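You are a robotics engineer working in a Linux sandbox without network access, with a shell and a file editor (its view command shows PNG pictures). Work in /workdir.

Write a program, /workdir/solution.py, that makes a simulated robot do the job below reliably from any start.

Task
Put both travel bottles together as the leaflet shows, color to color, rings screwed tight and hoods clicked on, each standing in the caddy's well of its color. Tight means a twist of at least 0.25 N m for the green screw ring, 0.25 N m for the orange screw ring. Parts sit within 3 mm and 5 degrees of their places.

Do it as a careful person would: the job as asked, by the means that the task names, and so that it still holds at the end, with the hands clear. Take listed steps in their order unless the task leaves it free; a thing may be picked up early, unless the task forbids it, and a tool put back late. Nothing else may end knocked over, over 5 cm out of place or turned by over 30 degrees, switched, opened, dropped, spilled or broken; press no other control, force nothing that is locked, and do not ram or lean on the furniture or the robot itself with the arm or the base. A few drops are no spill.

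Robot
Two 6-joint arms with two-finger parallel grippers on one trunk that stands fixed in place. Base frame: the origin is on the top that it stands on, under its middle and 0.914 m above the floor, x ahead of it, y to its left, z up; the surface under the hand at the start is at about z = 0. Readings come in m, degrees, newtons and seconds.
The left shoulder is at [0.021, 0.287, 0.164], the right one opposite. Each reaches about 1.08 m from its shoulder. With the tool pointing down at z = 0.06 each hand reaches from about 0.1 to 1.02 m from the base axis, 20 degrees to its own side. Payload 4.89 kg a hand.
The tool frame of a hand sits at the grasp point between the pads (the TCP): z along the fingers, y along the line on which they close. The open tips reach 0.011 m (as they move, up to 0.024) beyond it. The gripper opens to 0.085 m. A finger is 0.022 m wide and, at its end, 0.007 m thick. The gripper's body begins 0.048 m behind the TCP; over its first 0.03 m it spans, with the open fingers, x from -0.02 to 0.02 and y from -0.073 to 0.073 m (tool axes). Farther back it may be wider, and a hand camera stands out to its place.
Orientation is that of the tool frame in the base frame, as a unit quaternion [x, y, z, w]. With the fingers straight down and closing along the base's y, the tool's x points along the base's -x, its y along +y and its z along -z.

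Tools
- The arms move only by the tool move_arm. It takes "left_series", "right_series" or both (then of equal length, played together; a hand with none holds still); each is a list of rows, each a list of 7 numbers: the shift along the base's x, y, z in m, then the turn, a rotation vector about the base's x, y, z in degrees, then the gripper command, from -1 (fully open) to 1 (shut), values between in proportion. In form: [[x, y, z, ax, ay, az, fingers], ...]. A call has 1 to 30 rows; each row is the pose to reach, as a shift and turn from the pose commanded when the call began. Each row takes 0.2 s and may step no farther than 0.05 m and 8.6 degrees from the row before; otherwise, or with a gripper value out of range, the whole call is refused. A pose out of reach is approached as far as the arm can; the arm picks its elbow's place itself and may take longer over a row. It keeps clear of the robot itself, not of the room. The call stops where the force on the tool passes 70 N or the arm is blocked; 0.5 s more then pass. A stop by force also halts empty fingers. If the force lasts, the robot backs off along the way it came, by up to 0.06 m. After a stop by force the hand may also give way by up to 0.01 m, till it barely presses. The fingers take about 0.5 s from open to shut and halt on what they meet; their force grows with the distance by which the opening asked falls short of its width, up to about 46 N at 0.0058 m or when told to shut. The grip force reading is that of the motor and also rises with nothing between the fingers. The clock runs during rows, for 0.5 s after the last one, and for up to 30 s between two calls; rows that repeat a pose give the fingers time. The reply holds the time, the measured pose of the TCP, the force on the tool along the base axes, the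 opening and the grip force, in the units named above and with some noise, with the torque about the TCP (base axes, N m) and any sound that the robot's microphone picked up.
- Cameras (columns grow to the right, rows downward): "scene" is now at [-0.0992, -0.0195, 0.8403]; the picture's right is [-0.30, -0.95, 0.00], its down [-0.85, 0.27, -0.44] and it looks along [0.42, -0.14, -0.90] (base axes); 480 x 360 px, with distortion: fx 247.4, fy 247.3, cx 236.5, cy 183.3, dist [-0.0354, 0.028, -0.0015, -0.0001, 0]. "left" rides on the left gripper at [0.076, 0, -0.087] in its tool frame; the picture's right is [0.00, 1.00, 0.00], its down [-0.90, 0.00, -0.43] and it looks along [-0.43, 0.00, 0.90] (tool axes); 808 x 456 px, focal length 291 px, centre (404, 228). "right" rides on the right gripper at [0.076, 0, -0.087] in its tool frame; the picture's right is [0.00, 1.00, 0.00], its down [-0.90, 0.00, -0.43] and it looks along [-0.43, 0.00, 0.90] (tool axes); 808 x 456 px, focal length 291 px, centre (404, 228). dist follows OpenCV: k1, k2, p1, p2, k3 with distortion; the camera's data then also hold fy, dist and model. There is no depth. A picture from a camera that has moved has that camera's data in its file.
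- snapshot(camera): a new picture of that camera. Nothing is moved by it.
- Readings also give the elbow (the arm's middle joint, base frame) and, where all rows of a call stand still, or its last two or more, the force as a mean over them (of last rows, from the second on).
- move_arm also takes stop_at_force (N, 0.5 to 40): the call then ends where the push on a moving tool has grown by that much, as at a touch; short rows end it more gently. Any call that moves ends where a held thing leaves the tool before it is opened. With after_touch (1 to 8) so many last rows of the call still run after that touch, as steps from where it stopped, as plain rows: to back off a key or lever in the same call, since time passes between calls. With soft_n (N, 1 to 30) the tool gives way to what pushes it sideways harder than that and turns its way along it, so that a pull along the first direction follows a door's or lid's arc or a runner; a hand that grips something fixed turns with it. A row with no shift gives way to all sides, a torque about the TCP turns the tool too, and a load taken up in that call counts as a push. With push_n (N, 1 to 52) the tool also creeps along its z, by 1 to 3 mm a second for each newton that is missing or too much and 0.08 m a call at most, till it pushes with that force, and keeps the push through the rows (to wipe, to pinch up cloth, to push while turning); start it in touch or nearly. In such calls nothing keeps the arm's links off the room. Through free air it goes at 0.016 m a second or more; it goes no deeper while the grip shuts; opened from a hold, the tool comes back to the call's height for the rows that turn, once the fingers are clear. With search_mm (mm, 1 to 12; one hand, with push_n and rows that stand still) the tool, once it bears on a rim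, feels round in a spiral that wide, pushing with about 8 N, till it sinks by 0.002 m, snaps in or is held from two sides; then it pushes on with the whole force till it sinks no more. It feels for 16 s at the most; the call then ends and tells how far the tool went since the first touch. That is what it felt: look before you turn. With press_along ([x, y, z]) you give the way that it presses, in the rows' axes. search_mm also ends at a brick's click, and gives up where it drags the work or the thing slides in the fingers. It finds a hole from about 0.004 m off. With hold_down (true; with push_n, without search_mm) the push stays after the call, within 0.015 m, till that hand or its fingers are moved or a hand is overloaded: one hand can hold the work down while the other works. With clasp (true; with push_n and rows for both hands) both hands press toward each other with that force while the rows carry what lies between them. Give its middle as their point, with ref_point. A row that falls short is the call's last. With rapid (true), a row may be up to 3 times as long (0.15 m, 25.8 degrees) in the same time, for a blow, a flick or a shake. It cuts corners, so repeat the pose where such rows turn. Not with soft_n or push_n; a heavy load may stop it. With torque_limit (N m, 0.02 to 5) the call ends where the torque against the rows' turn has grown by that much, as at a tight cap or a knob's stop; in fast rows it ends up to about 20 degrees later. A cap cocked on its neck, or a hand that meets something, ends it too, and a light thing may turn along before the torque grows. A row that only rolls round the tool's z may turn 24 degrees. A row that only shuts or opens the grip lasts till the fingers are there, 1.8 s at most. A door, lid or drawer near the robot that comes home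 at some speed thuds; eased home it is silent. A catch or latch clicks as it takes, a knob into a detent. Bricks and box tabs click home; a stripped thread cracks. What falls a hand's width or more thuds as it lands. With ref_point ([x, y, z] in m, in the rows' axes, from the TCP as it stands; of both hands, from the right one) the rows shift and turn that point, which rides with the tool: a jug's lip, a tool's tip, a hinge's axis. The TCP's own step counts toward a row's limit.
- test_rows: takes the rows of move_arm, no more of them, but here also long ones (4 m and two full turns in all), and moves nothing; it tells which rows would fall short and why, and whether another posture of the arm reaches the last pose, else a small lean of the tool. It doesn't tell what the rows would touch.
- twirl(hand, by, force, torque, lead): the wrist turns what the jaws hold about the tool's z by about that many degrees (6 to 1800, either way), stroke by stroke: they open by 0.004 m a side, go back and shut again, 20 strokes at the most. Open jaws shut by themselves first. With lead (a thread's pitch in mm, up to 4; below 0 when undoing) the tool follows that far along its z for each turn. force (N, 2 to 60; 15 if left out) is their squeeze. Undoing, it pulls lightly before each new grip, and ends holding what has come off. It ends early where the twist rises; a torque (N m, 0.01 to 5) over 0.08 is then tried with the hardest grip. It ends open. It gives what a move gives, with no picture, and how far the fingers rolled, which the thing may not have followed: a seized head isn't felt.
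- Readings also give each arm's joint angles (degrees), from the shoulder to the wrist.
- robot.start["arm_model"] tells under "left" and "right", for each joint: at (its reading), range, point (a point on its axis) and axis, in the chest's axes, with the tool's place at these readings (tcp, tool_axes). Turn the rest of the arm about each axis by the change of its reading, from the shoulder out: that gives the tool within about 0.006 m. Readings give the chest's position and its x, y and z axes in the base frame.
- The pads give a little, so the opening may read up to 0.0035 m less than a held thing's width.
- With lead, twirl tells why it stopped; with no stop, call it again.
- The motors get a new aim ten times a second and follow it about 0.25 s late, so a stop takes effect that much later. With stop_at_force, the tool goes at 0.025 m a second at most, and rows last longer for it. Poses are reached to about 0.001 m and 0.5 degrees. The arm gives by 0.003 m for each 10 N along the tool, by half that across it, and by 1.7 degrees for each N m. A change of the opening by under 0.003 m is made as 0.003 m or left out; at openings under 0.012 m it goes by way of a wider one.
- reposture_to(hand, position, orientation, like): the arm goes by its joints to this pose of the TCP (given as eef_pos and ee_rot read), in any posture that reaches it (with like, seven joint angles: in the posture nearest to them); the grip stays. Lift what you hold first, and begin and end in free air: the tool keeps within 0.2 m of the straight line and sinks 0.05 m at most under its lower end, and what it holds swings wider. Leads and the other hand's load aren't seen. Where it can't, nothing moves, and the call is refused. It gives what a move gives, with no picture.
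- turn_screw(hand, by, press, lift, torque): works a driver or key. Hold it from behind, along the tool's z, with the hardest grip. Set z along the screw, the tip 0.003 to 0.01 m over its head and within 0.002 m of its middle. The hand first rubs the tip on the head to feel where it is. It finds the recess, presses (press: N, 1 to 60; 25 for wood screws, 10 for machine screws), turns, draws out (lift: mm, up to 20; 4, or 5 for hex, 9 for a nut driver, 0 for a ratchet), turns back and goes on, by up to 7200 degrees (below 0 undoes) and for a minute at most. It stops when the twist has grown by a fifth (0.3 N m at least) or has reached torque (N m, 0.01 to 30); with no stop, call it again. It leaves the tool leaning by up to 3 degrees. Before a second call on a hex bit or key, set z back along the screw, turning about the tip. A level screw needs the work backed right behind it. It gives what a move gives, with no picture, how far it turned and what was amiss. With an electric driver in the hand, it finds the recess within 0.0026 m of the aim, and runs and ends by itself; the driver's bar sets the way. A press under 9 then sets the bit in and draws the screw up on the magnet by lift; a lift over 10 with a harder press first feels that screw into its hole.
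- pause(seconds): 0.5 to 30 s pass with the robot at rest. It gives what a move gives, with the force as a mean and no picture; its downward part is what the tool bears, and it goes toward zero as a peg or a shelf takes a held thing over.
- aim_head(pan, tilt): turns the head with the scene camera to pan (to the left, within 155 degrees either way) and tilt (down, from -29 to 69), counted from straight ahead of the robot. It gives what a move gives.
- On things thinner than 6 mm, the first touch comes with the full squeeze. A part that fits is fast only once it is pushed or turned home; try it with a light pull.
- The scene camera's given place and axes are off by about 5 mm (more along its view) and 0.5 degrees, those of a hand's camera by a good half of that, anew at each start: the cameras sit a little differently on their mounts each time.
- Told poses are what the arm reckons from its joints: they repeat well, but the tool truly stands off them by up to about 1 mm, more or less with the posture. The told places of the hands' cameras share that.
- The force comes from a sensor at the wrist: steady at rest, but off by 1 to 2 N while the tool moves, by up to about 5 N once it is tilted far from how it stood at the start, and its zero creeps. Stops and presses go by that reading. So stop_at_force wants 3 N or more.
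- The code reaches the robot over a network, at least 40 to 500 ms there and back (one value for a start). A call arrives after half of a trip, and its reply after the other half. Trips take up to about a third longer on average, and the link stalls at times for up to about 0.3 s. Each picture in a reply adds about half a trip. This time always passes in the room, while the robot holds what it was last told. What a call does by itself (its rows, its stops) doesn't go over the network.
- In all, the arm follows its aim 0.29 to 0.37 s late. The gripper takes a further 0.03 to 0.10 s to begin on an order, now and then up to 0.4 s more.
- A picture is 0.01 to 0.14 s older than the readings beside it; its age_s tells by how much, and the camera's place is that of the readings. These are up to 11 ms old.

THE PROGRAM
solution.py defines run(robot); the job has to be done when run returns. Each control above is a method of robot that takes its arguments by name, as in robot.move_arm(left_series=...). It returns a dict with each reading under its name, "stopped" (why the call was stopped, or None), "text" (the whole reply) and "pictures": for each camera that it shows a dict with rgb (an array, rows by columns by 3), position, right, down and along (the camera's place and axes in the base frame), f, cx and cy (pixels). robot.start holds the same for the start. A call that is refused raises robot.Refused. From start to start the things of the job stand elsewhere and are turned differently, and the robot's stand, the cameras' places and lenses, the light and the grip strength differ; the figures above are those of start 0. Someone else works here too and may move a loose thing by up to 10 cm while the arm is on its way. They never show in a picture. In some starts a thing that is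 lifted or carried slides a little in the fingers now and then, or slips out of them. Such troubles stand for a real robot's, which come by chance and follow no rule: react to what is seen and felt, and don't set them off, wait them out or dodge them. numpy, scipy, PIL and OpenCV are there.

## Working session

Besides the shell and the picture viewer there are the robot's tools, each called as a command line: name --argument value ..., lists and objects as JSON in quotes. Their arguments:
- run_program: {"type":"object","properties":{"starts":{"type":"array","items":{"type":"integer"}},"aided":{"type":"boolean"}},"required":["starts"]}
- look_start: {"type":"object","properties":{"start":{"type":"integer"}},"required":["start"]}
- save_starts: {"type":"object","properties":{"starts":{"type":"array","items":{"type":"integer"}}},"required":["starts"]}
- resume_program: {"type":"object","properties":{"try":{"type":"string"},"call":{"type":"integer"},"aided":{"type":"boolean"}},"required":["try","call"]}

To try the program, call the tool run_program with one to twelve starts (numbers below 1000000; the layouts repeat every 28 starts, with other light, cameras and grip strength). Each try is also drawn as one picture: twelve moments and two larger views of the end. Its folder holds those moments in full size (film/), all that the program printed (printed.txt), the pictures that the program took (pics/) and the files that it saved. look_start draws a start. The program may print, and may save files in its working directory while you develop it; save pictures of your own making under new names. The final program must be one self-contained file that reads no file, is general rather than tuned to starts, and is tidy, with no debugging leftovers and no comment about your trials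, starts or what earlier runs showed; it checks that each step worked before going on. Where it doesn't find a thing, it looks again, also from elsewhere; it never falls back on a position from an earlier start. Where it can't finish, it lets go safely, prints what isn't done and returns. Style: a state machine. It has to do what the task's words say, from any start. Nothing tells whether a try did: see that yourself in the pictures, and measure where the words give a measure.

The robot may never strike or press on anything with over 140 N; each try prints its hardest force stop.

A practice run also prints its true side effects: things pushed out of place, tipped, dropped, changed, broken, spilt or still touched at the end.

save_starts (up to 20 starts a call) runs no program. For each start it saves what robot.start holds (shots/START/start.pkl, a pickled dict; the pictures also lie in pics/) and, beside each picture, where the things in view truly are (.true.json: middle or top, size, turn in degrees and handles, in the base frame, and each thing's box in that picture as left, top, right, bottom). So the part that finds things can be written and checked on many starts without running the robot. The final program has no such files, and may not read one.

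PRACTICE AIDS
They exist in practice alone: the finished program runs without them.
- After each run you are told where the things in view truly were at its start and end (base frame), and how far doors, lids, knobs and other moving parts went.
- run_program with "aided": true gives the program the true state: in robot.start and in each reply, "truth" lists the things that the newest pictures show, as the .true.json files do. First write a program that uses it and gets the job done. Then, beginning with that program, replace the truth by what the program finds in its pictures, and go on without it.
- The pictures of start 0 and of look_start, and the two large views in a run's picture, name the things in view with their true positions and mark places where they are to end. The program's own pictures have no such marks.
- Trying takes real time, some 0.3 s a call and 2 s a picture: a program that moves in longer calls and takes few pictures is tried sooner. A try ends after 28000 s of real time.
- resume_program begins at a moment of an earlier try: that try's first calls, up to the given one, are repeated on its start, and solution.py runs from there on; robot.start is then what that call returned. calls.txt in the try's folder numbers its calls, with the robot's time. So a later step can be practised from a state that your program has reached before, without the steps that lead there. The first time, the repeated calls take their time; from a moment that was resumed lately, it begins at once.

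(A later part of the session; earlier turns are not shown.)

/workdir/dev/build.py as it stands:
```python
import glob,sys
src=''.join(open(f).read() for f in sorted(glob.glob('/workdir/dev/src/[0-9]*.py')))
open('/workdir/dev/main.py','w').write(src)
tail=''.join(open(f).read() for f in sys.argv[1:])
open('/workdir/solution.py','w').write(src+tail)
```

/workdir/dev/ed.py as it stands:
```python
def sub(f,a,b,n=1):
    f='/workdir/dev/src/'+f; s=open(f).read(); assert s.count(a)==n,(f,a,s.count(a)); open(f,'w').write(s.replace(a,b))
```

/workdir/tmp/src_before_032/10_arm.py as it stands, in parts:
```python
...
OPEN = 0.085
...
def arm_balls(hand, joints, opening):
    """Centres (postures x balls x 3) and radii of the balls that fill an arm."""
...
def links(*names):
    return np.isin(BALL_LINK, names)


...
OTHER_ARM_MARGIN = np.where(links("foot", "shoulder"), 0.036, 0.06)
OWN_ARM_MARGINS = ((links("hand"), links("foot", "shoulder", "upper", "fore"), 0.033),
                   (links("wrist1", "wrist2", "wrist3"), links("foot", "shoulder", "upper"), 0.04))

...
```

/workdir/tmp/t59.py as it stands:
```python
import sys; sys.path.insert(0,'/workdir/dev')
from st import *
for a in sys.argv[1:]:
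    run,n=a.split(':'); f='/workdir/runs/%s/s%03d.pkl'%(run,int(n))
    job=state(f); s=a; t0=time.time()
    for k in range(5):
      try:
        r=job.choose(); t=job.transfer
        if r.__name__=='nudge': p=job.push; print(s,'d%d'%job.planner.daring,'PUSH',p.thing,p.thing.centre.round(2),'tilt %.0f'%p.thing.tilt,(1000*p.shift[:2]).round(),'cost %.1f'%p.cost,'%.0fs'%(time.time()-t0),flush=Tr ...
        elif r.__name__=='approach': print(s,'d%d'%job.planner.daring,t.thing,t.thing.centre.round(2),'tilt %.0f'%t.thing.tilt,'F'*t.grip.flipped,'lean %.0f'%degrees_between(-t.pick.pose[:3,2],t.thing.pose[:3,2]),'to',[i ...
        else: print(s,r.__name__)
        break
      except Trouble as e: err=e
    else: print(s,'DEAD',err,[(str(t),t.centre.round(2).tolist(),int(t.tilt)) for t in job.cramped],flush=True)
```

```bash
cd /workdir; export OMP_NUM_THREADS=1; python3 - <<'E'
import sys; sys.path.insert(0,'/workdir/dev')
from ed import sub
sub('10_arm.py','''OWN_ARM_MARGINS = ((links("hand"), links("foot", "shoulder", "upper", "fore"), 0.033),
''','''PALM = links("hand") & (arm_balls("right", np.zeros(6), OPEN)[1] > 0.03)
OWN_ARM_MARGINS = ((links("hand"), links("foot", "shoulder", "upper", "fore"), 0.033),
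                   (PALM, links("shoulder", "upper"), 0.052),
''')
E
python3 dev/build.py dev/tail_log.py; ls runs/032_start86/s1*.pkl; python3 tmp/t59.py 032_start86:$(ls runs/032_start86/s1*.pkl | head -1 | sed 's/.*\/s//; s/.pkl//'); dev/brief.sh 032_start86 100 175 | grep -A1 APPROACH | grep vent; cat dev/tail_drop.py dev/tail_push.py
```

```text
runs/032_start86/s110.pkl
runs/032_start86/s131.pkl
runs/032_start86/s179.pkl
runs/032_start86/s197.pkl
032_start86:110 d0 blue vent [ 0.14 -0.24  0.04] tilt 0  lean 15 to [] cost 1.3 0s
   blue vent 139.1 -242.3 36.5 tilt 0 right lean 0 tries 2  park -18.0 cost 1.1
   blue vent 138.9 -242.3 36.5 tilt 0 right lean 0 tries 2  park -18.0 cost 1.2


# ================= dev: drops on purpose
_D=dict(rng=None,plan={},done=set(),job=None)
_init=Job.__init__
def _dinit(self,robot):
    _init(self,robot); _D['job']=self; _D['rng']=np.random.default_rng(int(1e7*abs(robot.start['left_eef_pos'][0]*robot.start['right_eef_pos'][1]))+int(np.sum(robot.start['pictures']['left']['rgb'][::7,::7])))
Job.__init__=_dinit
_send=Body.send
def _dsend(self,hand,rows,**o):
    sc=_D['job'].scene; th=sc.held; rng=_D['rng']
    if th is not None and sc.holder==hand and id(th) not in _D['done'] and len(rows)>=3 and not o:
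        if id(th) not in _D['plan']: _D['plan'][id(th)]=rng.choice(['no','grasp','carry'],p=[0.6,0.1,0.3])
        if _D['plan'][id(th)]==_S['state']:
            _D['done'].add(id(th)); k=len(rows) if _S['state']=='grasp' else int(rng.integers(2,len(rows)+1)); asked=self.asked[hand]
            f=lambda w:float(np.clip(1-2*w/OPEN,-1,1)); wide=min(OPEN,self.width(hand)+0.012+0.02*(th.shape is VENT))
            self.reading=self.robot.move_arm(**{hand+'_series':[[*map(float,r),f(wide if i>=k-2 else asked)] for i,r in enumerate(rows[:k])]})
            self.aim[hand]=self.pose(hand); _send(self,hand,np.zeros((2,6))); _log('DROP',th,_f(self.pose(hand)[:3,3]))
            self.reading['stopped']='dev drop'; return False
    return _send(self,hand,rows,**o)
Body.send=_dsend


# ================= dev: pushes on purpose
_choose=Job.choose; _P=set()
def choose(self):
    for th in self.scene.loose():
        if th.pose is not None and id(th) in _D['done'] and id(th) not in _P and not self.scene.held and not self.scene.missing() and not self.scene.under(th):
            _P.add(id(th)); self.cramped.append(th)
    return _choose(self)
Job.choose=choose
```

```bash
cd /workdir; python3 dev/build.py dev/tail_log.py dev/tail_drop.py dev/tail_push.py; rm -rf runs/0{17,18,19,20,21,22,23,24}_*/pics runs/02[5-9]_*/pics runs/03[0-3]_*/pics 2>/dev/null; du -sh runs
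```

```text
28G	runs
```

run_program --starts '[87,88,89,90,91,92,93,94,95,96,97,98]' --aided true

```text
start 87: the program ran to its end; ended at 1315 s after 661 calls; force stops 0; side effects: none; picture: runs/034_start87/film.png
truly, at the start (base frame, m): bottle caddy middle [0.432, -0.031, 0.019], turned -93.0 degrees; green travel bottle middle [0.23, -0.079, 0.053], turned -149.0 degrees; bottle vent middle [0.311, -0.308, 0.036], turned 32.0 degrees; bottle teat middle [0.384, -0.365, 0.02], turned -157.0 degrees; orange travel bottle middle [0.227, 0.106, 0.053], turned 115.0 degrees; bottle vent middle [0.065, -0.069, 0.036], turned 82.0 degrees; bottle teat middle [0.3, 0.255, 0.02], turned 9.0 degrees; green screw ring middle [0.311, -0.211, 0.01], turned 23.0 degrees; green bottle hood middle [0.215, -0.399, 0.028], turned 79.0 degrees; orange screw ring middle [0.328, 0.141, 0.01], turned -166.0 degrees; orange bottle hood middle [0.57, -0.315, 0.028], turned -19.0 degrees; pothos cutting middle [0.496, -0.736, 0.115], turned 90.0 degrees; stretch wrap roll middle [0.75, -0.3, 0.075], turned 90.0 degrees; packing tape roll middle [0.78, -0.42, 0.024], turned 90.0 degrees; scanner cradle cord middle [0.738, 0.123, 0.011]; glass plant bowl middle [0.495, -0.75, 0.063], turned 90.0 degrees
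truly, at the end (base frame, m): bottle caddy middle [0.435, -0.031, 0.019], turned -93.0 degrees; green travel bottle middle [0.437, 0.019, 0.059], turned -140.0 degrees; bottle teat middle [0.433, -0.08, 0.133], turned 13.0 degrees; orange travel bottle middle [0.433, -0.081, 0.059], turned 78.0 degrees; green screw ring middle [0.437, 0.019, 0.108], turned -151.0 degrees; green bottle hood middle [0.437, 0.019, 0.131], turned 150.0 degrees; orange screw ring middle [0.433, -0.081, 0.108], turned -26.0 degrees; orange bottle hood middle [0.433, -0.081, 0.131], turned 11.0 degrees; bottle leaflet middle [0.484, 0.32, 0.133], turned -90.0 degrees; sealed water bottle middle [0.65, 0.59, 0.101], turned 90.0 degrees; pothos cutting middle [0.496, -0.736, 0.115], turned 90.0 degrees; card terminal plug middle [0.68, 0.35, 0.068], turned 90.0 degrees; drying stand middle [0.43, -0.225, 0.034], turned -90.0 degrees; glass plant bowl middle [0.495, -0.75, 0.063], turned 90.0 degrees
truly, parts that move: scan button slides from 0 (shut) to 2 (open) mm: -0 at the start, -0 to -0 on the way, -0 at the end; label roll cover turns from 0 (shut) to 100 (open) degrees: -0 at the start, -0 to -0 on the way, -0 at the end; wrap top drawer slides from 0 (shut) to 430 (open) mm: 0 at the start, 0 to 0 on the way, 0 at the end; serving drawer slides from 0 (shut) to 430 (open) mm: 0 at the start, 0 to 0 on the way, 0 at the end; wrap second drawer slides from 0 (shut) to 430 (open) mm: 0 at the start, 0 to 0 on the way, 0 at the end
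Setback: the right arm was stopped on its way: dev drop.
Setback: the orange bottle stopped 28 mm short of its place.
Setback: the right arm was stopped on its way: dev drop.
Setback: the right arm was stopped on its way: dev drop.
Setback: the right arm was stopped on its way: dev drop.
Setback: the right arm was stopped on its way: dev drop.
Setback: the green hood does not sit in its place.
Both bottles are put together and stand in their wells.

start 88: the program ran to its end; ended at 1119 s after 498 calls; force stops 0; side effects: none; picture: runs/034_start88/film.png
truly, at the start (base frame, m): bottle caddy middle [0.306, -0.067, 0.019], turned -16.0 degrees; green travel bottle middle [0.138, -0.05, 0.053], turned 165.0 degrees; bottle vent middle [0.349, 0.049, 0.036], turned -7.0 degrees; bottle teat middle [0.528, -0.023, 0.02], turned -69.0 degrees; orange travel bottle middle [0.003, 0.107, 0.053], turned 109.0 degrees; bottle vent middle [0.489, -0.285, 0.036], turned 111.0 degrees; bottle teat middle [0.272, 0.061, 0.02], turned -55.0 degrees; green screw ring middle [0.143, -0.192, 0.01], turned 80.0 degrees; orange screw ring middle [0.232, 0.39, 0.01], turned 167.0 degrees; orange bottle hood middle [0.294, -0.27, 0.028], turned -156.0 degrees; scanner cradle plug middle [0.63, 0.13, 0.068], turned 90.0 degrees; pothos cutting middle [0.446, -0.736, 0.115], turned 90.0 degrees; packing tape roll middle [0.73, -0.42, 0.024], turned 90.0 degrees; label printer plug middle [0.63, -0.11, 0.068], turned 90.0 degrees; stretch wrap roll middle [0.7, -0.3, 0.075], turned 90.0 degrees; scanner cradle cord middle [0.688, 0.123, 0.011]
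truly, at the end (base frame, m): bottle caddy middle [0.306, -0.069, 0.019], turned -15.0 degrees; green travel bottle middle [0.257, -0.055, 0.059], turned 161.0 degrees; bottle vent middle [0.257, -0.055, 0.089], turned -22.0 degrees; bottle teat middle [0.355, -0.081, 0.133], turned -68.0 degrees; orange travel bottle middle [0.355, -0.082, 0.059], turned 129.0 degrees; bottle vent middle [0.355, -0.082, 0.089], turned 130.0 degrees; bottle teat middle [0.257, -0.056, 0.133], turned -82.0 degrees; green screw ring middle [0.257, -0.055, 0.108], turned 166.0 degrees; green bottle hood middle [0.257, -0.055, 0.131], turned 45.0 degrees; orange screw ring middle [0.355, -0.082, 0.108], turned -68.0 degrees; orange bottle hood middle [0.355, -0.082, 0.131], turned -136.0 degrees; bottle leaflet middle [0.421, 0.337, 0.133], turned -91.0 degrees; sealed water bottle middle [0.6, 0.59, 0.101], turned 90.0 degrees; pothos cutting middle [0.446, -0.736, 0.115], turned 90.0 degrees; stretch wrap roll middle [0.7, -0.3, 0.075], turned 90.0 degrees; drying stand middle [0.38, -0.225, 0.034], turned -90.0 degrees
truly, parts that move: scan button slides from 0 (shut) to 2 (open) mm: -0 at the start, -0 to -0 on the way, -0 at the end; label roll cover turns from 0 (shut) to 100 (open) degrees: -0 at the start, -0 to -0 on the way, -0 at the end; serving drawer slides from 0 (shut) to 430 (open) mm: 0 at the start, 0 to 0 on the way, 0 at the end; wrap top drawer slides from 0 (shut) to 430 (open) mm: 0 at the start, 0 to 0 on the way, 0 at the end
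Setback: the left arm was stopped on its way: dev drop.
Setback: the right arm was stopped on its way: dev drop.
Setback: the right arm was stopped on its way: dev drop.
Both bottles are put together and stand in their wells.

start 89: the program ran to its end; ended at 1115 s after 563 calls; force stops 0; side effects: none; picture: runs/034_start89/film.png
truly, at the start (base frame, m): bottle caddy middle [0.252, -0.122, 0.019], turned -147.0 degrees; green travel bottle middle [0.208, -0.282, 0.053], turned -59.0 degrees; bottle vent middle [0.338, -0.254, 0.036], turned 158.0 degrees; orange travel bottle middle [0.182, 0.016, 0.053], turned 166.0 degrees; bottle vent middle [0.522, -0.16, 0.036], turned 71.0 degrees; bottle teat middle [0.139, 0.277, 0.02], turned -7.0 degrees; green screw ring middle [0.191, -0.55, 0.01], turned 119.0 degrees; green bottle hood middle [0.243, -0.401, 0.028], turned 35.0 degrees; orange screw ring middle [0.172, 0.158, 0.01], turned -37.0 degrees; orange bottle hood middle [0.345, -0.396, 0.028], turned -159.0 degrees; drying stand middle [0.43, -0.325, 0.034], turned -90.0 degrees; scanner cradle cord middle [0.738, 0.023, 0.011]; bottle leaflet middle [0.43, 0.227, 0.133], turned -74.0 degrees; label roll cover middle [0.878, -0.23, 0.111], turned to -0.0 degrees (shut 0.0, open 100.0); barcode scanner middle [0.92, 0.01, 0.036], turned 90.0 degrees
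truly, at the end (base frame, m): bottle caddy middle [0.251, -0.122, 0.019], turned -148.0 degrees; green travel bottle middle [0.293, -0.095, 0.059], turned -74.0 degrees; bottle vent middle [0.21, -0.149, 0.089], turned 147.0 degrees; bottle teat middle [0.293, -0.095, 0.133], turned -109.0 degrees; orange travel bottle middle [0.209, -0.149, 0.059], turned 147.0 degrees; bottle vent middle [0.293, -0.095, 0.089], turned 91.0 degrees; bottle teat middle [0.123, -0.021, 0.012], turned 148.0 degrees; green screw ring middle [0.191, -0.55, 0.01], turned 119.0 degrees; green bottle hood middle [0.243, -0.401, 0.028], turned 35.0 degrees; orange screw ring middle [0.172, 0.158, 0.01], turned -37.0 degrees; orange bottle hood middle [0.345, -0.396, 0.028], turned -159.0 degrees; sealed water bottle middle [0.65, 0.49, 0.101], turned 90.0 degrees; drying stand middle [0.43, -0.325, 0.034], turned -90.0 degrees; bottle leaflet middle [0.43, 0.227, 0.133], turned -74.0 degrees; stretch wrap roll middle [0.75, -0.4, 0.075], turned 90.0 degrees; card terminal plug middle [0.68, 0.25, 0.068], turned 90.0 degrees
truly, parts that move: label roll cover turns from 0 (shut) to 100 (open) degrees: -0 at the start, -0 to -0 on the way, -0 at the end; scan button slides from 0 (shut) to 2 (open) mm: -0 at the start, -0 to -0 on the way, -0 at the end; label text dial turns from -60 (shut) to 60 (open) degrees: -60 at the start, -60 to -60 on the way, -60 at the end
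Setback: the green bottle is not where it was.
Setback: the right arm was stopped on its way: dev drop.
Setback: the green bottle does not sit in its place.
Setback: the left arm was stopped on its way: dev drop.
Setback: I find no clear grasp for a teat.
Setback: I find no clear grasp for a teat.
Setback: I find no clear grasp for a teat.
Setback: I find no clear grasp for a teat.
Setback: I find no clear grasp for a teat.
Setback: I find no clear grasp for a teat.
Not done for the green bottle: put in the ring, put in the hood.
Not done for the orange bottle: put in the teat, put in the ring, put in the hood.

start 90: the program ran to its end; ended at 1243 s after 563 calls; force stops 0; side effects: none; picture: runs/034_start90/film.png
truly, at the start (base frame, m): bottle caddy middle [0.231, -0.022, 0.019], turned 140.0 degrees; green travel bottle middle [0.385, -0.077, 0.053], turned -74.0 degrees; bottle vent middle [0.577, -0.234, 0.036], turned 33.0 degrees; bottle teat middle [0.327, -0.371, 0.02], turned -123.0 degrees; bottle vent middle [0.456, 0.023, 0.036], turned 74.0 degrees; bottle teat middle [0.271, 0.31, 0.02], turned -18.0 degrees; green screw ring middle [0.215, -0.377, 0.01], turned 108.0 degrees; green bottle hood middle [0.052, -0.279, 0.028], turned 79.0 degrees; orange screw ring middle [0.176, 0.304, 0.01], turned 52.0 degrees; orange bottle hood middle [0.228, -0.237, 0.028], turned -94.0 degrees; scanner cradle plug middle [0.68, 0.13, 0.068], turned 90.0 degrees; card terminal plug middle [0.68, 0.35, 0.068], turned 90.0 degrees; scanner cradle cord middle [0.738, 0.123, 0.011]; bottle leaflet middle [0.491, 0.324, 0.133], turned -88.0 degrees; stretch wrap roll middle [0.75, -0.3, 0.075], turned 90.0 degrees; label printer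 plug middle [0.68, -0.11, 0.068], turned 90.0 degrees
truly, at the end (base frame, m): bottle caddy middle [0.232, -0.022, 0.019], turned 140.0 degrees; green travel bottle middle [0.271, -0.056, 0.059], turned -100.0 degrees; bottle vent middle [0.193, 0.01, 0.089], turned 53.0 degrees; orange travel bottle middle [0.194, 0.01, 0.059], turned 81.0 degrees; bottle vent middle [0.271, -0.055, 0.089], turned 37.0 degrees; green screw ring middle [0.271, -0.056, 0.108], turned -83.0 degrees; green bottle hood middle [0.271, -0.056, 0.131], turned -102.0 degrees; orange screw ring middle [0.194, 0.01, 0.108], turned 167.0 degrees; orange bottle hood middle [0.194, 0.01, 0.131], turned -88.0 degrees; bottle leaflet middle [0.492, 0.334, 0.133], turned -88.0 degrees; pothos cutting middle [0.496, -0.736, 0.115], turned 90.0 degrees; drying stand middle [0.43, -0.225, 0.034], turned -90.0 degrees; glass plant bowl middle [0.495, -0.75, 0.063], turned 90.0 degrees
truly, parts that move: label roll cover turns from 0 (shut) to 100 (open) degrees: -0 at the start, -0 to -0 on the way, -0 at the end; label text dial turns from -60 (shut) to 60 (open) degrees: -60 at the start, -60 to -60 on the way, -60 at the end; serving drawer slides from 0 (shut) to 430 (open) mm: 0 at the start, 0 to 0 on the way, 0 at the end; wrap top drawer slides from 0 (shut) to 430 (open) mm: 0 at the start, 0 to 0 on the way, 0 at the end; scan button slides from 0 (shut) to 2 (open) mm: -0 at the start, -0 to -0 on the way, -0 at the end
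Setback: the left hand was stopped on its way out: dev drop.
Setback: the orange bottle is not where it was.
Setback: the left hand was stopped on its way out: dev drop.
Setback: the right arm was stopped on its way: dev drop.
Setback: the right arm was stopped on its way: stopped in row 6 (right hand): the held thing left the tool; the commanded pose is now the measured one.
Setback: the right hand was stopped on its way out: dev drop.
Setback: the green hood stopped 11 mm short of its place.
Both bottles are put together and stand in their wells.

start 91: the program ran to its end; ended at 934 s after 521 calls; force stops 0; side effects: none; picture: runs/034_start91/film.png
truly, at the start (base frame, m): bottle caddy middle [0.228, -0.052, 0.019], turned 80.0 degrees; green travel bottle middle [0.366, -0.098, 0.053], turned -83.0 degrees; bottle vent middle [0.402, -0.019, 0.036], turned -169.0 degrees; bottle teat middle [0.534, -0.284, 0.02], turned 90.0 degrees; orange travel bottle middle [0.112, 0.067, 0.053], turned 13.0 degrees; bottle vent middle [0.449, -0.471, 0.036], turned -178.0 degrees; bottle teat middle [0.055, 0.269, 0.02], turned 179.0 degrees; green screw ring middle [0.016, -0.289, 0.01], turned -7.0 degrees; green bottle hood middle [0.185, -0.228, 0.028], turned -92.0 degrees; orange screw ring middle [0.254, 0.105, 0.01], turned 13.0 degrees; orange bottle hood middle [0.278, -0.253, 0.028], turned -79.0 degrees; scanner cradle plug middle [0.63, 0.08, 0.068], turned 90.0 degrees; stretch wrap roll middle [0.7, -0.35, 0.075], turned 90.0 degrees; card terminal plug middle [0.63, 0.3, 0.068], turned 90.0 degrees; bottle leaflet middle [0.412, 0.284, 0.133], turned -90.0 degrees; drying stand middle [0.38, -0.275, 0.034], turned -90.0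 degrees
truly, at the end (base frame, m): bottle caddy middle [0.23, -0.053, 0.019], turned 79.0 degrees; green travel bottle middle [0.221, -0.102, 0.059], turned -86.0 degrees; bottle vent middle [0.222, -0.102, 0.089], turned -175.0 degrees; orange travel bottle middle [0.239, -0.003, 0.059], turned -18.0 degrees; bottle vent middle [0.238, -0.003, 0.089], turned -111.0 degrees; green screw ring middle [0.221, -0.102, 0.108], turned 163.0 degrees; green bottle hood middle [0.221, -0.102, 0.131], turned -81.0 degrees; orange screw ring middle [0.239, -0.003, 0.108], turned 167.0 degrees; orange bottle hood middle [0.239, -0.003, 0.131], turned -134.0 degrees; sealed water bottle middle [0.6, 0.54, 0.101], turned 90.0 degrees; bottle leaflet middle [0.412, 0.284, 0.133], turned -90.0 degrees; card terminal plug middle [0.63, 0.3, 0.068], turned 90.0 degrees; stretch wrap roll middle [0.7, -0.35, 0.075], turned 90.0 degrees; drying stand middle [0.382, -0.274, 0.034], turned -91.0 degrees; pothos cutting middle [0.446, -0.786, 0.115], turned 90.0 degrees
truly, parts that move: label roll cover turns from 0 (shut) to 100 (open) degrees: -0 at the start, -0 to -0 on the way, -0 at the end; label text dial turns from -60 (shut) to 60 (open) degrees: -60 at the start, -60 to -60 on the way, -60 at the end; scan button slides from 0 (shut) to 2 (open) mm: -0 at the start, -0 to -0 on the way, -0 at the end; serving drawer slides from 0 (shut) to 430 (open) mm: 0 at the start, 0 to 0 on the way, 0 at the end; wrap top drawer slides from 0 (shut) to 430 (open) mm: 0 at the start, 0 to 0 on the way, 0 at the end
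Setback: the right hand was stopped on its way out: dev drop.
Setback: the right arm was stopped on its way: dev drop.
Setback: the right arm was stopped on its way: dev drop.
Setback: the orange hood does not sit in its place.
Both bottles are put together and stand in their wells.

start 92: the program ran to its end; ended at 1265 s after 600 calls; force stops 0; side effects: none; picture: runs/034_start92/film.png
truly, at the start (base frame, m): bottle caddy middle [0.329, -0.112, 0.019], turned 89.0 degrees; green travel bottle middle [0.245, -0.513, 0.053], turned -140.0 degrees; bottle vent middle [0.349, -0.452, 0.036], turned 170.0 degrees; bottle teat middle [0.331, -0.549, 0.02], turned -138.0 degrees; orange travel bottle middle [0.102, 0.094, 0.053], turned 146.0 degrees; bottle vent middle [0.423, -0.156, 0.036], turned -178.0 degrees; bottle teat middle [0.176, 0.279, 0.02], turned -154.0 degrees; green screw ring middle [0.192, -0.146, 0.01], turned -69.0 degrees; green bottle hood middle [0.519, -0.275, 0.028], turned -18.0 degrees; orange screw ring middle [0.204, 0.018, 0.01], turned 126.0 degrees; orange bottle hood middle [0.247, -0.308, 0.028], turned -72.0 degrees; bottle leaflet middle [0.403, 0.221, 0.133], turned -84.0 degrees; paper plate middle [0.31, -0.875, 0.01], turned 90.0 degrees; scanner cradle cord middle [0.738, 0.023, 0.011]; chocolate cookie middle [0.318, -0.882, 0.011], turned 90.0 degrees; pothos cutting middle [0.496, -0.836, 0.115], turned 90.0 degrees
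truly, at the end (base frame, m): bottle caddy middle [0.331, -0.11, 0.019], turned 89.0 degrees; green travel bottle middle [0.331, -0.16, 0.059], turned -82.0 degrees; bottle vent middle [0.333, -0.059, 0.089], turned -124.0 degrees; orange travel bottle middle [0.333, -0.059, 0.059], turned 120.0 degrees; green screw ring middle [0.331, -0.16, 0.108], turned 71.0 degrees; green bottle hood middle [0.331, -0.16, 0.131], turned -172.0 degrees; orange screw ring middle [0.333, -0.059, 0.108], turned -88.0 degrees; orange bottle hood middle [0.333, -0.059, 0.131], turned -45.0 degrees; sealed water bottle middle [0.65, 0.49, 0.101], turned 90.0 degrees; drying stand middle [0.43, -0.325, 0.034], turned -90.0 degrees; bottle leaflet middle [0.403, 0.221, 0.133], turned -84.0 degrees; stretch wrap roll middle [0.75, -0.4, 0.075], turned 90.0 degrees
truly, parts that move: label roll cover turns from 0 (shut) to 100 (open) degrees: -0 at the start, -0 to -0 on the way, -0 at the end; scan button slides from 0 (shut) to 2 (open) mm: -0 at the start, -0 to -0 on the way, -0 at the end; label text dial turns from -60 (shut) to 60 (open) degrees: -60 at the start, -60 to -60 on the way, -60 at the end
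Setback: the right arm was stopped on its way: dev drop.
Setback: the left hand was stopped on its way out: dev drop.
Setback: the right arm was stopped on its way: stopped in row 1 (right hand): the held thing left the tool; the commanded pose is now the measured one.
Setback: the left arm was stopped on its way: dev drop.
Setback: the hand met something on its way behind the orange hood.
Setback: I find no clear grasp for a hood.
Setback: I find no clear grasp for a hood.
Both bottles are put together and stand in their wells.

start 93: the program ran to its end; ended at 1736 s after 807 calls; force stops 0; side effects: none; picture: runs/034_start93/film.png
truly, at the start (base frame, m): bottle caddy middle [0.197, -0.04, 0.019], turned -143.0 degrees; green travel bottle middle [0.406, -0.004, 0.053], turned 160.0 degrees; bottle vent middle [0.207, -0.192, 0.036], turned -171.0 degrees; bottle teat middle [0.561, -0.181, 0.02], turned 88.0 degrees; orange travel bottle middle [0.266, 0.328, 0.053], turned -114.0 degrees; bottle vent middle [0.508, -0.283, 0.036], turned 133.0 degrees; bottle teat middle [0.116, 0.162, 0.02], turned -71.0 degrees; green screw ring middle [0.315, -0.268, 0.01], turned 67.0 degrees; green bottle hood middle [0.172, -0.279, 0.028], turned 88.0 degrees; orange screw ring middle [0.286, 0.147, 0.01], turned 90.0 degrees; orange bottle hood middle [0.403, -0.406, 0.028], turned 41.0 degrees; pothos cutting middle [0.496, -0.736, 0.115], turned 90.0 degrees; bottle leaflet middle [0.462, 0.289, 0.133], turned -98.0 degrees; glass plant bowl middle [0.495, -0.75, 0.063], turned 90.0 degrees; scanner cradle cord middle [0.738, 0.123, 0.011]; packing tape roll middle [0.78, -0.42, 0.024], turned 90.0 degrees
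truly, at the end (base frame, m): bottle caddy middle [0.197, -0.042, 0.019], turned -144.0 degrees; green travel bottle middle [0.238, -0.013, 0.059], turned -118.0 degrees; bottle vent middle [0.157, -0.071, 0.089], turned -146.0 degrees; orange travel bottle middle [0.157, -0.071, 0.059], turned 165.0 degrees; bottle vent middle [0.238, -0.012, 0.089], turned 172.0 degrees; green screw ring middle [0.238, -0.013, 0.108], turned -17.0 degrees; green bottle hood middle [0.238, -0.013, 0.131], turned 127.0 degrees; orange screw ring middle [0.157, -0.071, 0.108], turned -114.0 degrees; orange bottle hood middle [0.157, -0.071, 0.131], turned 165.0 degrees; bottle leaflet middle [0.462, 0.289, 0.133], turned -98.0 degrees; sealed water bottle middle [0.65, 0.59, 0.101], turned 90.0 degrees; pothos cutting middle [0.496, -0.736, 0.115], turned 90.0 degrees; card terminal plug middle [0.68, 0.35, 0.068], turned 90.0 degrees; drying stand middle [0.43, -0.225, 0.034], turned -90.0 degrees; glass plant bowl middle [0.495, -0.75, 0.063], turned 90.0 degrees
truly, parts that move: label roll cover turns from 0 (shut) to 100 (open) degrees: -0 at the start, -0 to -0 on the way, -0 at the end; scan button slides from 0 (shut) to 2 (open) mm: -0 at the start, -0 to -0 on the way, -0 at the end; wrap top drawer slides from 0 (shut) to 430 (open) mm: 0 at the start, 0 to 0 on the way, 0 at the end
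Setback: the right arm was stopped on its way: dev drop.
Setback: I find no clear grasp for a bottle.
Setback: the green bottle stopped 25 mm short of its place.
Setback: the left arm was stopped on its way: stopped in row 3 (left hand): the held thing left the tool; the commanded pose is now the measured one.
Setback: the right hand was stopped on its way out: stopped in row 6 (right hand): the held thing left the tool; the commanded pose is now the measured one.
Setback: the right arm was stopped on its way: dev drop.
Setback: the left arm was stopped on its way: dev drop.
Setback: the right arm was stopped on its way: dev drop.
Setback: the right hand was stopped on its way out: dev drop.
Both bottles are put together and stand in their wells.

start 94: the program ran to its end; ended at 1381 s after 666 calls; force stops 0; side effects: none; picture: runs/034_start94/film.png
truly, at the start (base frame, m): bottle caddy middle [0.292, 0.011, 0.019], turned -92.0 degrees; green travel bottle middle [0.395, 0.097, 0.053], turned 36.0 degrees; bottle vent middle [0.201, -0.169, 0.036], turned 141.0 degrees; bottle teat middle [0.31, -0.329, 0.02], turned 36.0 degrees; orange travel bottle middle [0.265, 0.173, 0.053], turned 128.0 degrees; bottle vent middle [0.428, -0.004, 0.036], turned -167.0 degrees; bottle teat middle [0.287, 0.306, 0.02], turned 95.0 degrees; green bottle hood middle [0.3, -0.434, 0.028], turned 71.0 degrees; orange bottle hood middle [0.224, -0.291, 0.028], turned -120.0 degrees; scanner cradle cord middle [0.688, 0.173, 0.011]; bottle leaflet middle [0.443, 0.368, 0.133], turned -89.0 degrees; label printer cord middle [0.702, -0.067, 0.011]; stretch wrap roll middle [0.7, -0.25, 0.075], turned 90.0 degrees; label roll cover middle [0.828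, -0.08, 0.111], turned to -0.0 degrees (shut 0.0, open 100.0); drying stand middle [0.38, -0.175, 0.034], turned -90.0 degrees; barcode scanner middle [0.87, 0.16, 0.036], turned 90.0 degrees
truly, at the end (base frame, m): bottle caddy middle [0.294, 0.014, 0.019], turned -92.0 degrees; green travel bottle middle [0.296, 0.064, 0.059], turned 39.0 degrees; bottle vent middle [0.293, -0.035, 0.089], turned 150.0 degrees; orange travel bottle middle [0.292, -0.035, 0.059], turned 107.0 degrees; bottle vent middle [0.296, 0.063, 0.089], turned -157.0 degrees; green screw ring middle [0.296, 0.064, 0.108], turned -102.0 degrees; green bottle hood middle [0.296, 0.064, 0.131], turned 104.0 degrees; orange screw ring middle [0.292, -0.035, 0.108], turned -66.0 degrees; orange bottle hood middle [0.292, -0.035, 0.131], turned 104.0 degrees; bottle leaflet middle [0.443, 0.368, 0.133], turned -89.0 degrees; pothos cutting middle [0.446, -0.686, 0.115], turned 90.0 degrees; sealed water bottle middle [0.6, 0.64, 0.101], turned 90.0 degrees; glass plant bowl middle [0.445, -0.7, 0.063], turned 90.0 degrees; stretch wrap roll middle [0.7, -0.25, 0.075], turned 90.0 degrees
truly, parts that move: label roll cover turns from 0 (shut) to 100 (open) degrees: -0 at the start, -0 to -0 on the way, -0 at the end; label text dial turns from -60 (shut) to 60 (open) degrees: -60 at the start, -60 to -60 on the way, -60 at the end; serving drawer slides from 0 (shut) to 430 (open) mm: 0 at the start, 0 to 0 on the way, 0 at the end; wrap top drawer slides from 0 (shut) to 430 (open) mm: 0 at the start, 0 to 0 on the way, 0 at the end; scan button slides from 0 (shut) to 2 (open) mm: -0 at the start, -0 to -0 on the way, -0 at the end; wrap second drawer slides from 0 (shut) to 430 (open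) mm: 0 at the start, 0 to 0 on the way, 0 at the end; label printer print button slides from 0 (shut) to 2 (open) mm: -0 at the start, -0 to -0 on the way, -0 at the end
Setback: the left arm was stopped on its way: dev drop.
Setback: the left hand was stopped on its way out: dev drop.
Setback: the right hand was stopped on its way out: dev drop.
Setback: I find no clear grasp for a hood.
Setback: the right arm fell short of a pose.
Both bottles are put together and stand in their wells.

start 95: the program ran to its end; ended at 2029 s after 841 calls; force stops 0; side effects: none; picture: runs/034_start95/film.png
truly, at the start (base frame, m): bottle caddy middle [0.391, -0.066, 0.019], turned 176.0 degrees; green travel bottle middle [0.195, 0.011, 0.053], turned 27.0 degrees; bottle vent middle [0.343, -0.197, 0.036], turned -16.0 degrees; bottle teat middle [0.288, -0.386, 0.02], turned -84.0 degrees; orange travel bottle middle [0.167, 0.156, 0.053], turned -175.0 degrees; bottle vent middle [0.559, -0.235, 0.036], turned 85.0 degrees; bottle teat middle [0.301, 0.067, 0.02], turned -103.0 degrees; green screw ring middle [0.247, -0.153, 0.01], turned -86.0 degrees; green bottle hood middle [0.018, -0.227, 0.028], turned 58.0 degrees; orange screw ring middle [0.279, 0.401, 0.01], turned 58.0 degrees; drying stand middle [0.43, -0.225, 0.034], turned -90.0 degrees; pothos cutting middle [0.496, -0.736, 0.115], turned 90.0 degrees; scanner cradle cord middle [0.738, 0.123, 0.011]; bottle leaflet middle [0.459, 0.354, 0.133], turned -89.0 degrees; label printer cord middle [0.752, -0.117, 0.011]; stretch wrap roll middle [0.75, -0.3, 0.075], turned 90.0 degrees
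truly, at the end (base frame, m): bottle caddy middle [0.392, -0.067, 0.019], turned 176.0 degrees; green travel bottle middle [0.443, -0.071, 0.059], turned -172.0 degrees; bottle vent middle [0.442, -0.071, 0.089], turned -13.0 degrees; orange travel bottle middle [0.342, -0.062, 0.059], turned 178.0 degrees; bottle vent middle [0.342, -0.062, 0.089], turned -116.0 degrees; green screw ring middle [0.443, -0.071, 0.108], turned 97.0 degrees; green bottle hood middle [0.443, -0.071, 0.131], turned 92.0 degrees; orange screw ring middle [0.342, -0.062, 0.108], turned 165.0 degrees; orange bottle hood middle [0.342, -0.062, 0.131], turned -36.0 degrees; bottle leaflet middle [0.459, 0.354, 0.133], turned -89.0 degrees; sealed water bottle middle [0.65, 0.59, 0.101], turned 90.0 degrees; pothos cutting middle [0.496, -0.736, 0.115], turned 90.0 degrees; drying stand middle [0.43, -0.225, 0.034], turned -90.0 degrees; glass plant bowl middle [0.495, -0.75, 0.063], turned 90.0 degrees
truly, parts that move: label roll cover turns from 0 (shut) to 100 (open) degrees: -0 at the start, -0 to -0 on the way, -0 at the end; label text dial turns from -60 (shut) to 60 (open) degrees: -60 at the start, -60 to -60 on the way, -60 at the end; scan button slides from 0 (shut) to 2 (open) mm: -0 at the start, -0 to -0 on the way, -0 at the end; wrap second drawer slides from 0 (shut) to 430 (open) mm: 0 at the start, 0 to 0 on the way, 0 at the end
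Setback: the right arm was stopped on its way: dev drop.
Setback: the right arm was stopped on its way: dev drop.
Setback: I find no clear grasp for a vent.
Setback: I find no clear grasp for a vent.
Setback: the blue vent does not sit in its place.
Setback: the right hand was stopped on its way out: stopped in row 1 (right hand): the held thing left the tool; the commanded pose is now the measured one.
Setback: the right arm was stopped on its way: dev drop.
Setback: I find no clear grasp for a teat.
Setback: the right arm was stopped on its way: dev drop.
Setback: the left hand was stopped on its way out: dev drop.
Both bottles are put together and stand in their wells.

start 96: the program ran to its end; ended at 1364 s after 717 calls; force stops 0; side effects: none; picture: runs/034_start96/film.png
truly, at the start (base frame, m): bottle caddy middle [0.321, 0.002, 0.019], turned -89.0 degrees; green travel bottle middle [0.425, -0.063, 0.053], turned 98.0 degrees; bottle vent middle [0.428, 0.014, 0.036], turned -95.0 degrees; bottle teat middle [0.135, -0.32, 0.02], turned 130.0 degrees; orange travel bottle middle [0.169, 0.106, 0.053], turned -152.0 degrees; bottle vent middle [0.386, -0.377, 0.036], turned -56.0 degrees; bottle teat middle [0.306, 0.281, 0.02], turned -60.0 degrees; green screw ring middle [0.238, -0.206, 0.01], turned -87.0 degrees; green bottle hood middle [0.04, -0.178, 0.028], turned -75.0 degrees; orange screw ring middle [0.206, 0.2, 0.01], turned 154.0 degrees; orange bottle hood middle [0.202, -0.113, 0.028], turned 98.0 degrees; bottle leaflet middle [0.499, 0.322, 0.133], turned -91.0 degrees; scanner cradle cord middle [0.738, 0.123, 0.011]; drying stand middle [0.43, -0.225, 0.034], turned -90.0 degrees; card terminal cord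 middle [0.752, 0.422, 0.009]; stretch wrap roll middle [0.75, -0.3, 0.075], turned 90.0 degrees
truly, at the end (base frame, m): bottle caddy middle [0.323, -0.001, 0.019], turned -89.0 degrees; green travel bottle middle [0.322, 0.05, 0.059], turned 95.0 degrees; orange travel bottle middle [0.325, -0.052, 0.059], turned 170.0 degrees; bottle vent middle [0.324, -0.051, 0.089], turned -18.0 degrees; green screw ring middle [0.322, 0.05, 0.108], turned 108.0 degrees; green bottle hood middle [0.322, 0.05, 0.131], turned -65.0 degrees; orange screw ring middle [0.325, -0.052, 0.108], turned -62.0 degrees; orange bottle hood middle [0.325, -0.052, 0.131], turned 110.0 degrees; bottle leaflet middle [0.499, 0.322, 0.133], turned -91.0 degrees; sealed water bottle middle [0.65, 0.59, 0.101], turned 90.0 degrees; pothos cutting middle [0.496, -0.736, 0.115], turned 90.0 degrees; drying stand middle [0.426, -0.227, 0.034], turned -87.0 degrees; glass plant bowl middle [0.495, -0.75, 0.063], turned 90.0 degrees
truly, parts that move: label roll cover turns from 0 (shut) to 100 (open) degrees: -0 at the start, -0 to -0 on the way, -0 at the end; scan button slides from 0 (shut) to 2 (open) mm: -0 at the start, -0 to -0 on the way, -0 at the end; label text dial turns from -60 (shut) to 60 (open) degrees: -60 at the start, -60 to -60 on the way, -60 at the end; serving drawer slides from 0 (shut) to 430 (open) mm: 0 at the start, 0 to 0 on the way, 0 at the end; wrap top drawer slides from 0 (shut) to 430 (open) mm: 0 at the start, 0 to 0 on the way, 0 at the end; wrap second drawer slides from 0 (shut) to 430 (open) mm: 0 at the start, 0 to 0 on the way, 0 at the end
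Setback: the right arm was stopped on its way: dev drop.
Setback: I find no clear grasp for a bottle.
Setback: I find no clear grasp for a bottle.
Setback: the right arm was stopped on its way: dev drop.
Setback: the right hand was stopped on its way out: dev drop.
Setback: the right hand was stopped on its way out: dev drop.
Setback: the right arm was stopped on its way: dev drop.
Both bottles are put together and stand in their wells.

start 97: the program ran to its end; ended at 1260 s after 653 calls; force stops 0; side effects: none; picture: runs/034_start97/film.png
truly, at the start (base frame, m): bottle caddy middle [0.418, 0.07, 0.019], turned 93.0 degrees; green travel bottle middle [0.291, 0.107, 0.053], turned -29.0 degrees; bottle vent middle [0.539, -0.044, 0.036], turned 4.0 degrees; bottle teat middle [0.351, -0.288, 0.02], turned -145.0 degrees; orange travel bottle middle [0.27, 0.236, 0.053], turned 26.0 degrees; bottle vent middle [0.304, 0.001, 0.036], turned 126.0 degrees; bottle teat middle [0.249, 0.377, 0.02], turned 28.0 degrees; green bottle hood middle [0.499, -0.262, 0.028], turned -126.0 degrees; orange screw ring middle [0.29, 0.489, 0.01], turned 99.0 degrees; orange bottle hood middle [0.206, 0.01, 0.028], turned -22.0 degrees; bottle leaflet middle [0.493, 0.427, 0.133], turned -88.0 degrees; stretch wrap roll middle [0.75, -0.2, 0.075], turned 90.0 degrees; drying stand middle [0.43, -0.125, 0.034], turned -90.0 degrees; label printer cord middle [0.752, -0.018, 0.011]; packing tape roll middle [0.78, -0.32, 0.024], turned 90.0 degrees; label roll cover middle [0.878, -0.03, 0.111], turned to -0.0 degrees (shut 0.0, open 100.0)
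truly, at the end (base frame, m): bottle caddy middle [0.417, 0.071, 0.019], turned 92.0 degrees; green travel bottle middle [0.419, 0.021, 0.059], turned -52.0 degrees; bottle vent middle [0.419, 0.02, 0.089], turned 4.0 degrees; orange travel bottle middle [0.415, 0.121, 0.059], turned 9.0 degrees; green screw ring middle [0.419, 0.021, 0.108], turned 35.0 degrees; green bottle hood middle [0.419, 0.021, 0.131], turned -75.0 degrees; orange screw ring middle [0.415, 0.121, 0.108], turned -128.0 degrees; orange bottle hood middle [0.415, 0.121, 0.131], turned 7.0 degrees; bottle leaflet middle [0.493, 0.427, 0.133], turned -88.0 degrees; pothos cutting middle [0.496, -0.636, 0.115], turned 90.0 degrees; glass plant bowl middle [0.495, -0.65, 0.063], turned 90.0 degrees
truly, parts that move: label roll cover turns from 0 (shut) to 100 (open) degrees: -0 at the start, -0 to -0 on the way, -0 at the end
Setback: the right arm was stopped on its way: dev drop.
Setback: the right hand was stopped on its way out: dev drop.
Setback: the left arm was stopped on its way: dev drop.
Setback: the left arm was stopped on its way: dev drop.
Setback: the right arm was stopped on its way: dev drop.
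Setback: the left arm was stopped on its way: dev drop.
Setback: the green hood stopped 7 mm short of its place.
Both bottles are put together and stand in their wells.

start 98: the program ran to its end; ended at 1550 s after 738 calls; force stops 0; side effects: none; picture: runs/034_start98/film.png
truly, at the start (base frame, m): bottle caddy middle [0.393, -0.012, 0.019], turned 20.0 degrees; green travel bottle middle [0.113, -0.166, 0.053], turned 102.0 degrees; bottle vent middle [0.374, -0.153, 0.036], turned -1.0 degrees; bottle teat middle [0.343, -0.298, 0.02], turned -17.0 degrees; orange travel bottle middle [0.167, 0.061, 0.053], turned 92.0 degrees; bottle vent middle [0.508, -0.276, 0.036], turned 49.0 degrees; bottle teat middle [0.204, 0.381, 0.02], turned 165.0 degrees; green screw ring middle [0.297, -0.172, 0.01], turned 14.0 degrees; green bottle hood middle [0.205, -0.318, 0.028], turned -167.0 degrees; orange screw ring middle [0.209, 0.269, 0.01], turned 79.0 degrees; orange bottle hood middle [0.353, -0.4, 0.028], turned 46.0 degrees; bottle leaflet middle [0.494, 0.309, 0.133], turned -92.0 degrees; drying stand middle [0.43, -0.225, 0.034], turned -90.0 degrees; stretch wrap roll middle [0.75, -0.3, 0.075], turned 90.0 degrees; pothos cutting middle [0.496, -0.736, 0.115], turned 90.0 degrees; packing tape roll middle [0.78, -0.42, 0.024], turned 90.0 degrees
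truly, at the end (base frame, m): bottle caddy middle [0.393, -0.012, 0.019], turned 20.0 degrees; green travel bottle middle [0.346, -0.029, 0.059], turned 94.0 degrees; bottle vent middle [0.441, 0.006, 0.089], turned -67.0 degrees; bottle teat middle [0.473, -0.184, 0.015], turned -98.0 degrees; orange travel bottle middle [0.44, 0.005, 0.059], turned 64.0 degrees; bottle vent middle [0.346, -0.029, 0.089], turned 88.0 degrees; bottle teat middle [0.346, -0.029, 0.133], turned 137.0 degrees; green screw ring middle [0.297, -0.172, 0.01], turned 14.0 degrees; green bottle hood middle [0.205, -0.318, 0.028], turned -167.0 degrees; orange screw ring middle [0.209, 0.269, 0.01], turned 79.0 degrees; orange bottle hood middle [0.353, -0.4, 0.028], turned 46.0 degrees; bottle leaflet middle [0.494, 0.309, 0.133], turned -92.0 degrees; sealed water bottle middle [0.65, 0.59, 0.101], turned 90.0 degrees; pothos cutting middle [0.496, -0.736, 0.115], turned 90.0 degrees; card terminal plug middle [0.68, 0.35, 0.068], turned 90.0 degrees; drying stand middle [0.43, -0.225, 0.034], turned -90.0 degrees
truly, parts that move: label roll cover turns from 0 (shut) to 100 (open) degrees: -0 at the start, -0 to -0 on the way, -0 at the end; scan button slides from 0 (shut) to 2 (open) mm: -0 at the start, -0 to -0 on the way, -0 at the end; serving drawer slides from 0 (shut) to 430 (open) mm: 0 at the start, 0 to 0 on the way, 0 at the end
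Setback: the left arm was stopped on its way: dev drop.
Setback: I find no clear grasp for a vent.
Setback: I find no clear grasp for a vent.
Setback: the hand met something on its way behind the blue vent.
Setback: I find no clear grasp for a vent.
Setback: the hand met something on its way behind the blue vent.
Setback: the hand met something on its way behind the blue vent.
Setback: the hand met something on its way to the blue vent.
Setback: the hand met something on its way behind the blue vent.
Setback: the left arm was stopped on its way: dev drop.
Setback: I find no clear grasp for a teat.
Setback: I find no clear grasp for a teat.
Setback: I find no clear grasp for a teat.
Setback: I find no clear grasp for a teat.
Setback: I find no clear grasp for a teat.
Setback: I find no clear grasp for a teat.
Setback: I find no clear grasp for a teat.
Setback: I find no clear grasp for a teat.
Setback: I find no clear grasp for a teat.
Setback: I find no clear grasp for a teat.
Setback: I find no clear grasp for a teat.
Setback: I find no clear grasp for a teat.
Setback: I find no clear grasp for a teat.
Not done for the green bottle: put in the ring, put in the hood.
Not done for the orange bottle: put in the teat, put in the ring, put in the hood.
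```

```bash
cd /workdir && python3 dev/build.py && wc -l solution.py dev/src/*.py && ls tmp/resume.txt 2>/dev/null; cat dev/build.py; cat dev/brief.sh
```

```text
  2093 solution.py
    80 dev/src/00_head.py
   247 dev/src/10_arm.py
    88 dev/src/15_parts.py
   111 dev/src/20_picture.py
   127 dev/src/25_map.py
   303 dev/src/30_find.py
    64 dev/src/32_carve.py
   191 dev/src/35_scene.py
   148 dev/src/40_plan.py
   260 dev/src/45_grasp.py
   474 dev/src/50_job.py
  4186 total
tmp/resume.txt
import glob,sys
src=''.join(open(f).read() for f in sorted(glob.glob('/workdir/dev/src/[0-9]*.py')))
open('/workdir/dev/main.py','w').write(src)
tail=''.join(open(f).read() for f in sys.argv[1:])
open('/workdir/solution.py','w').write(src+tail)
#!/bin/bash
# brief.sh RUN FROM TO : log without moves, between call numbers
awk -v a=$2 -v b=$3 '{ if (match($0,/#[0-9]+/)) n=substr($0,RSTART+1,RLENGTH-1)+0; if (n>=a && n<=b) print }' /workdir/runs/$1/log.txt | if [ -z "$4" ]; then grep -v '^   #' | grep -v '^   pic' | grep -v '^CHOOSE\|^CARRY\|^RECOVER'; else cat; fi | sed 's/ real [0-9]*//; s/ foot [-0-9. ]*tilt/ tilt/; s/ yaw .*//' | cut -c1-${5:-160}
```

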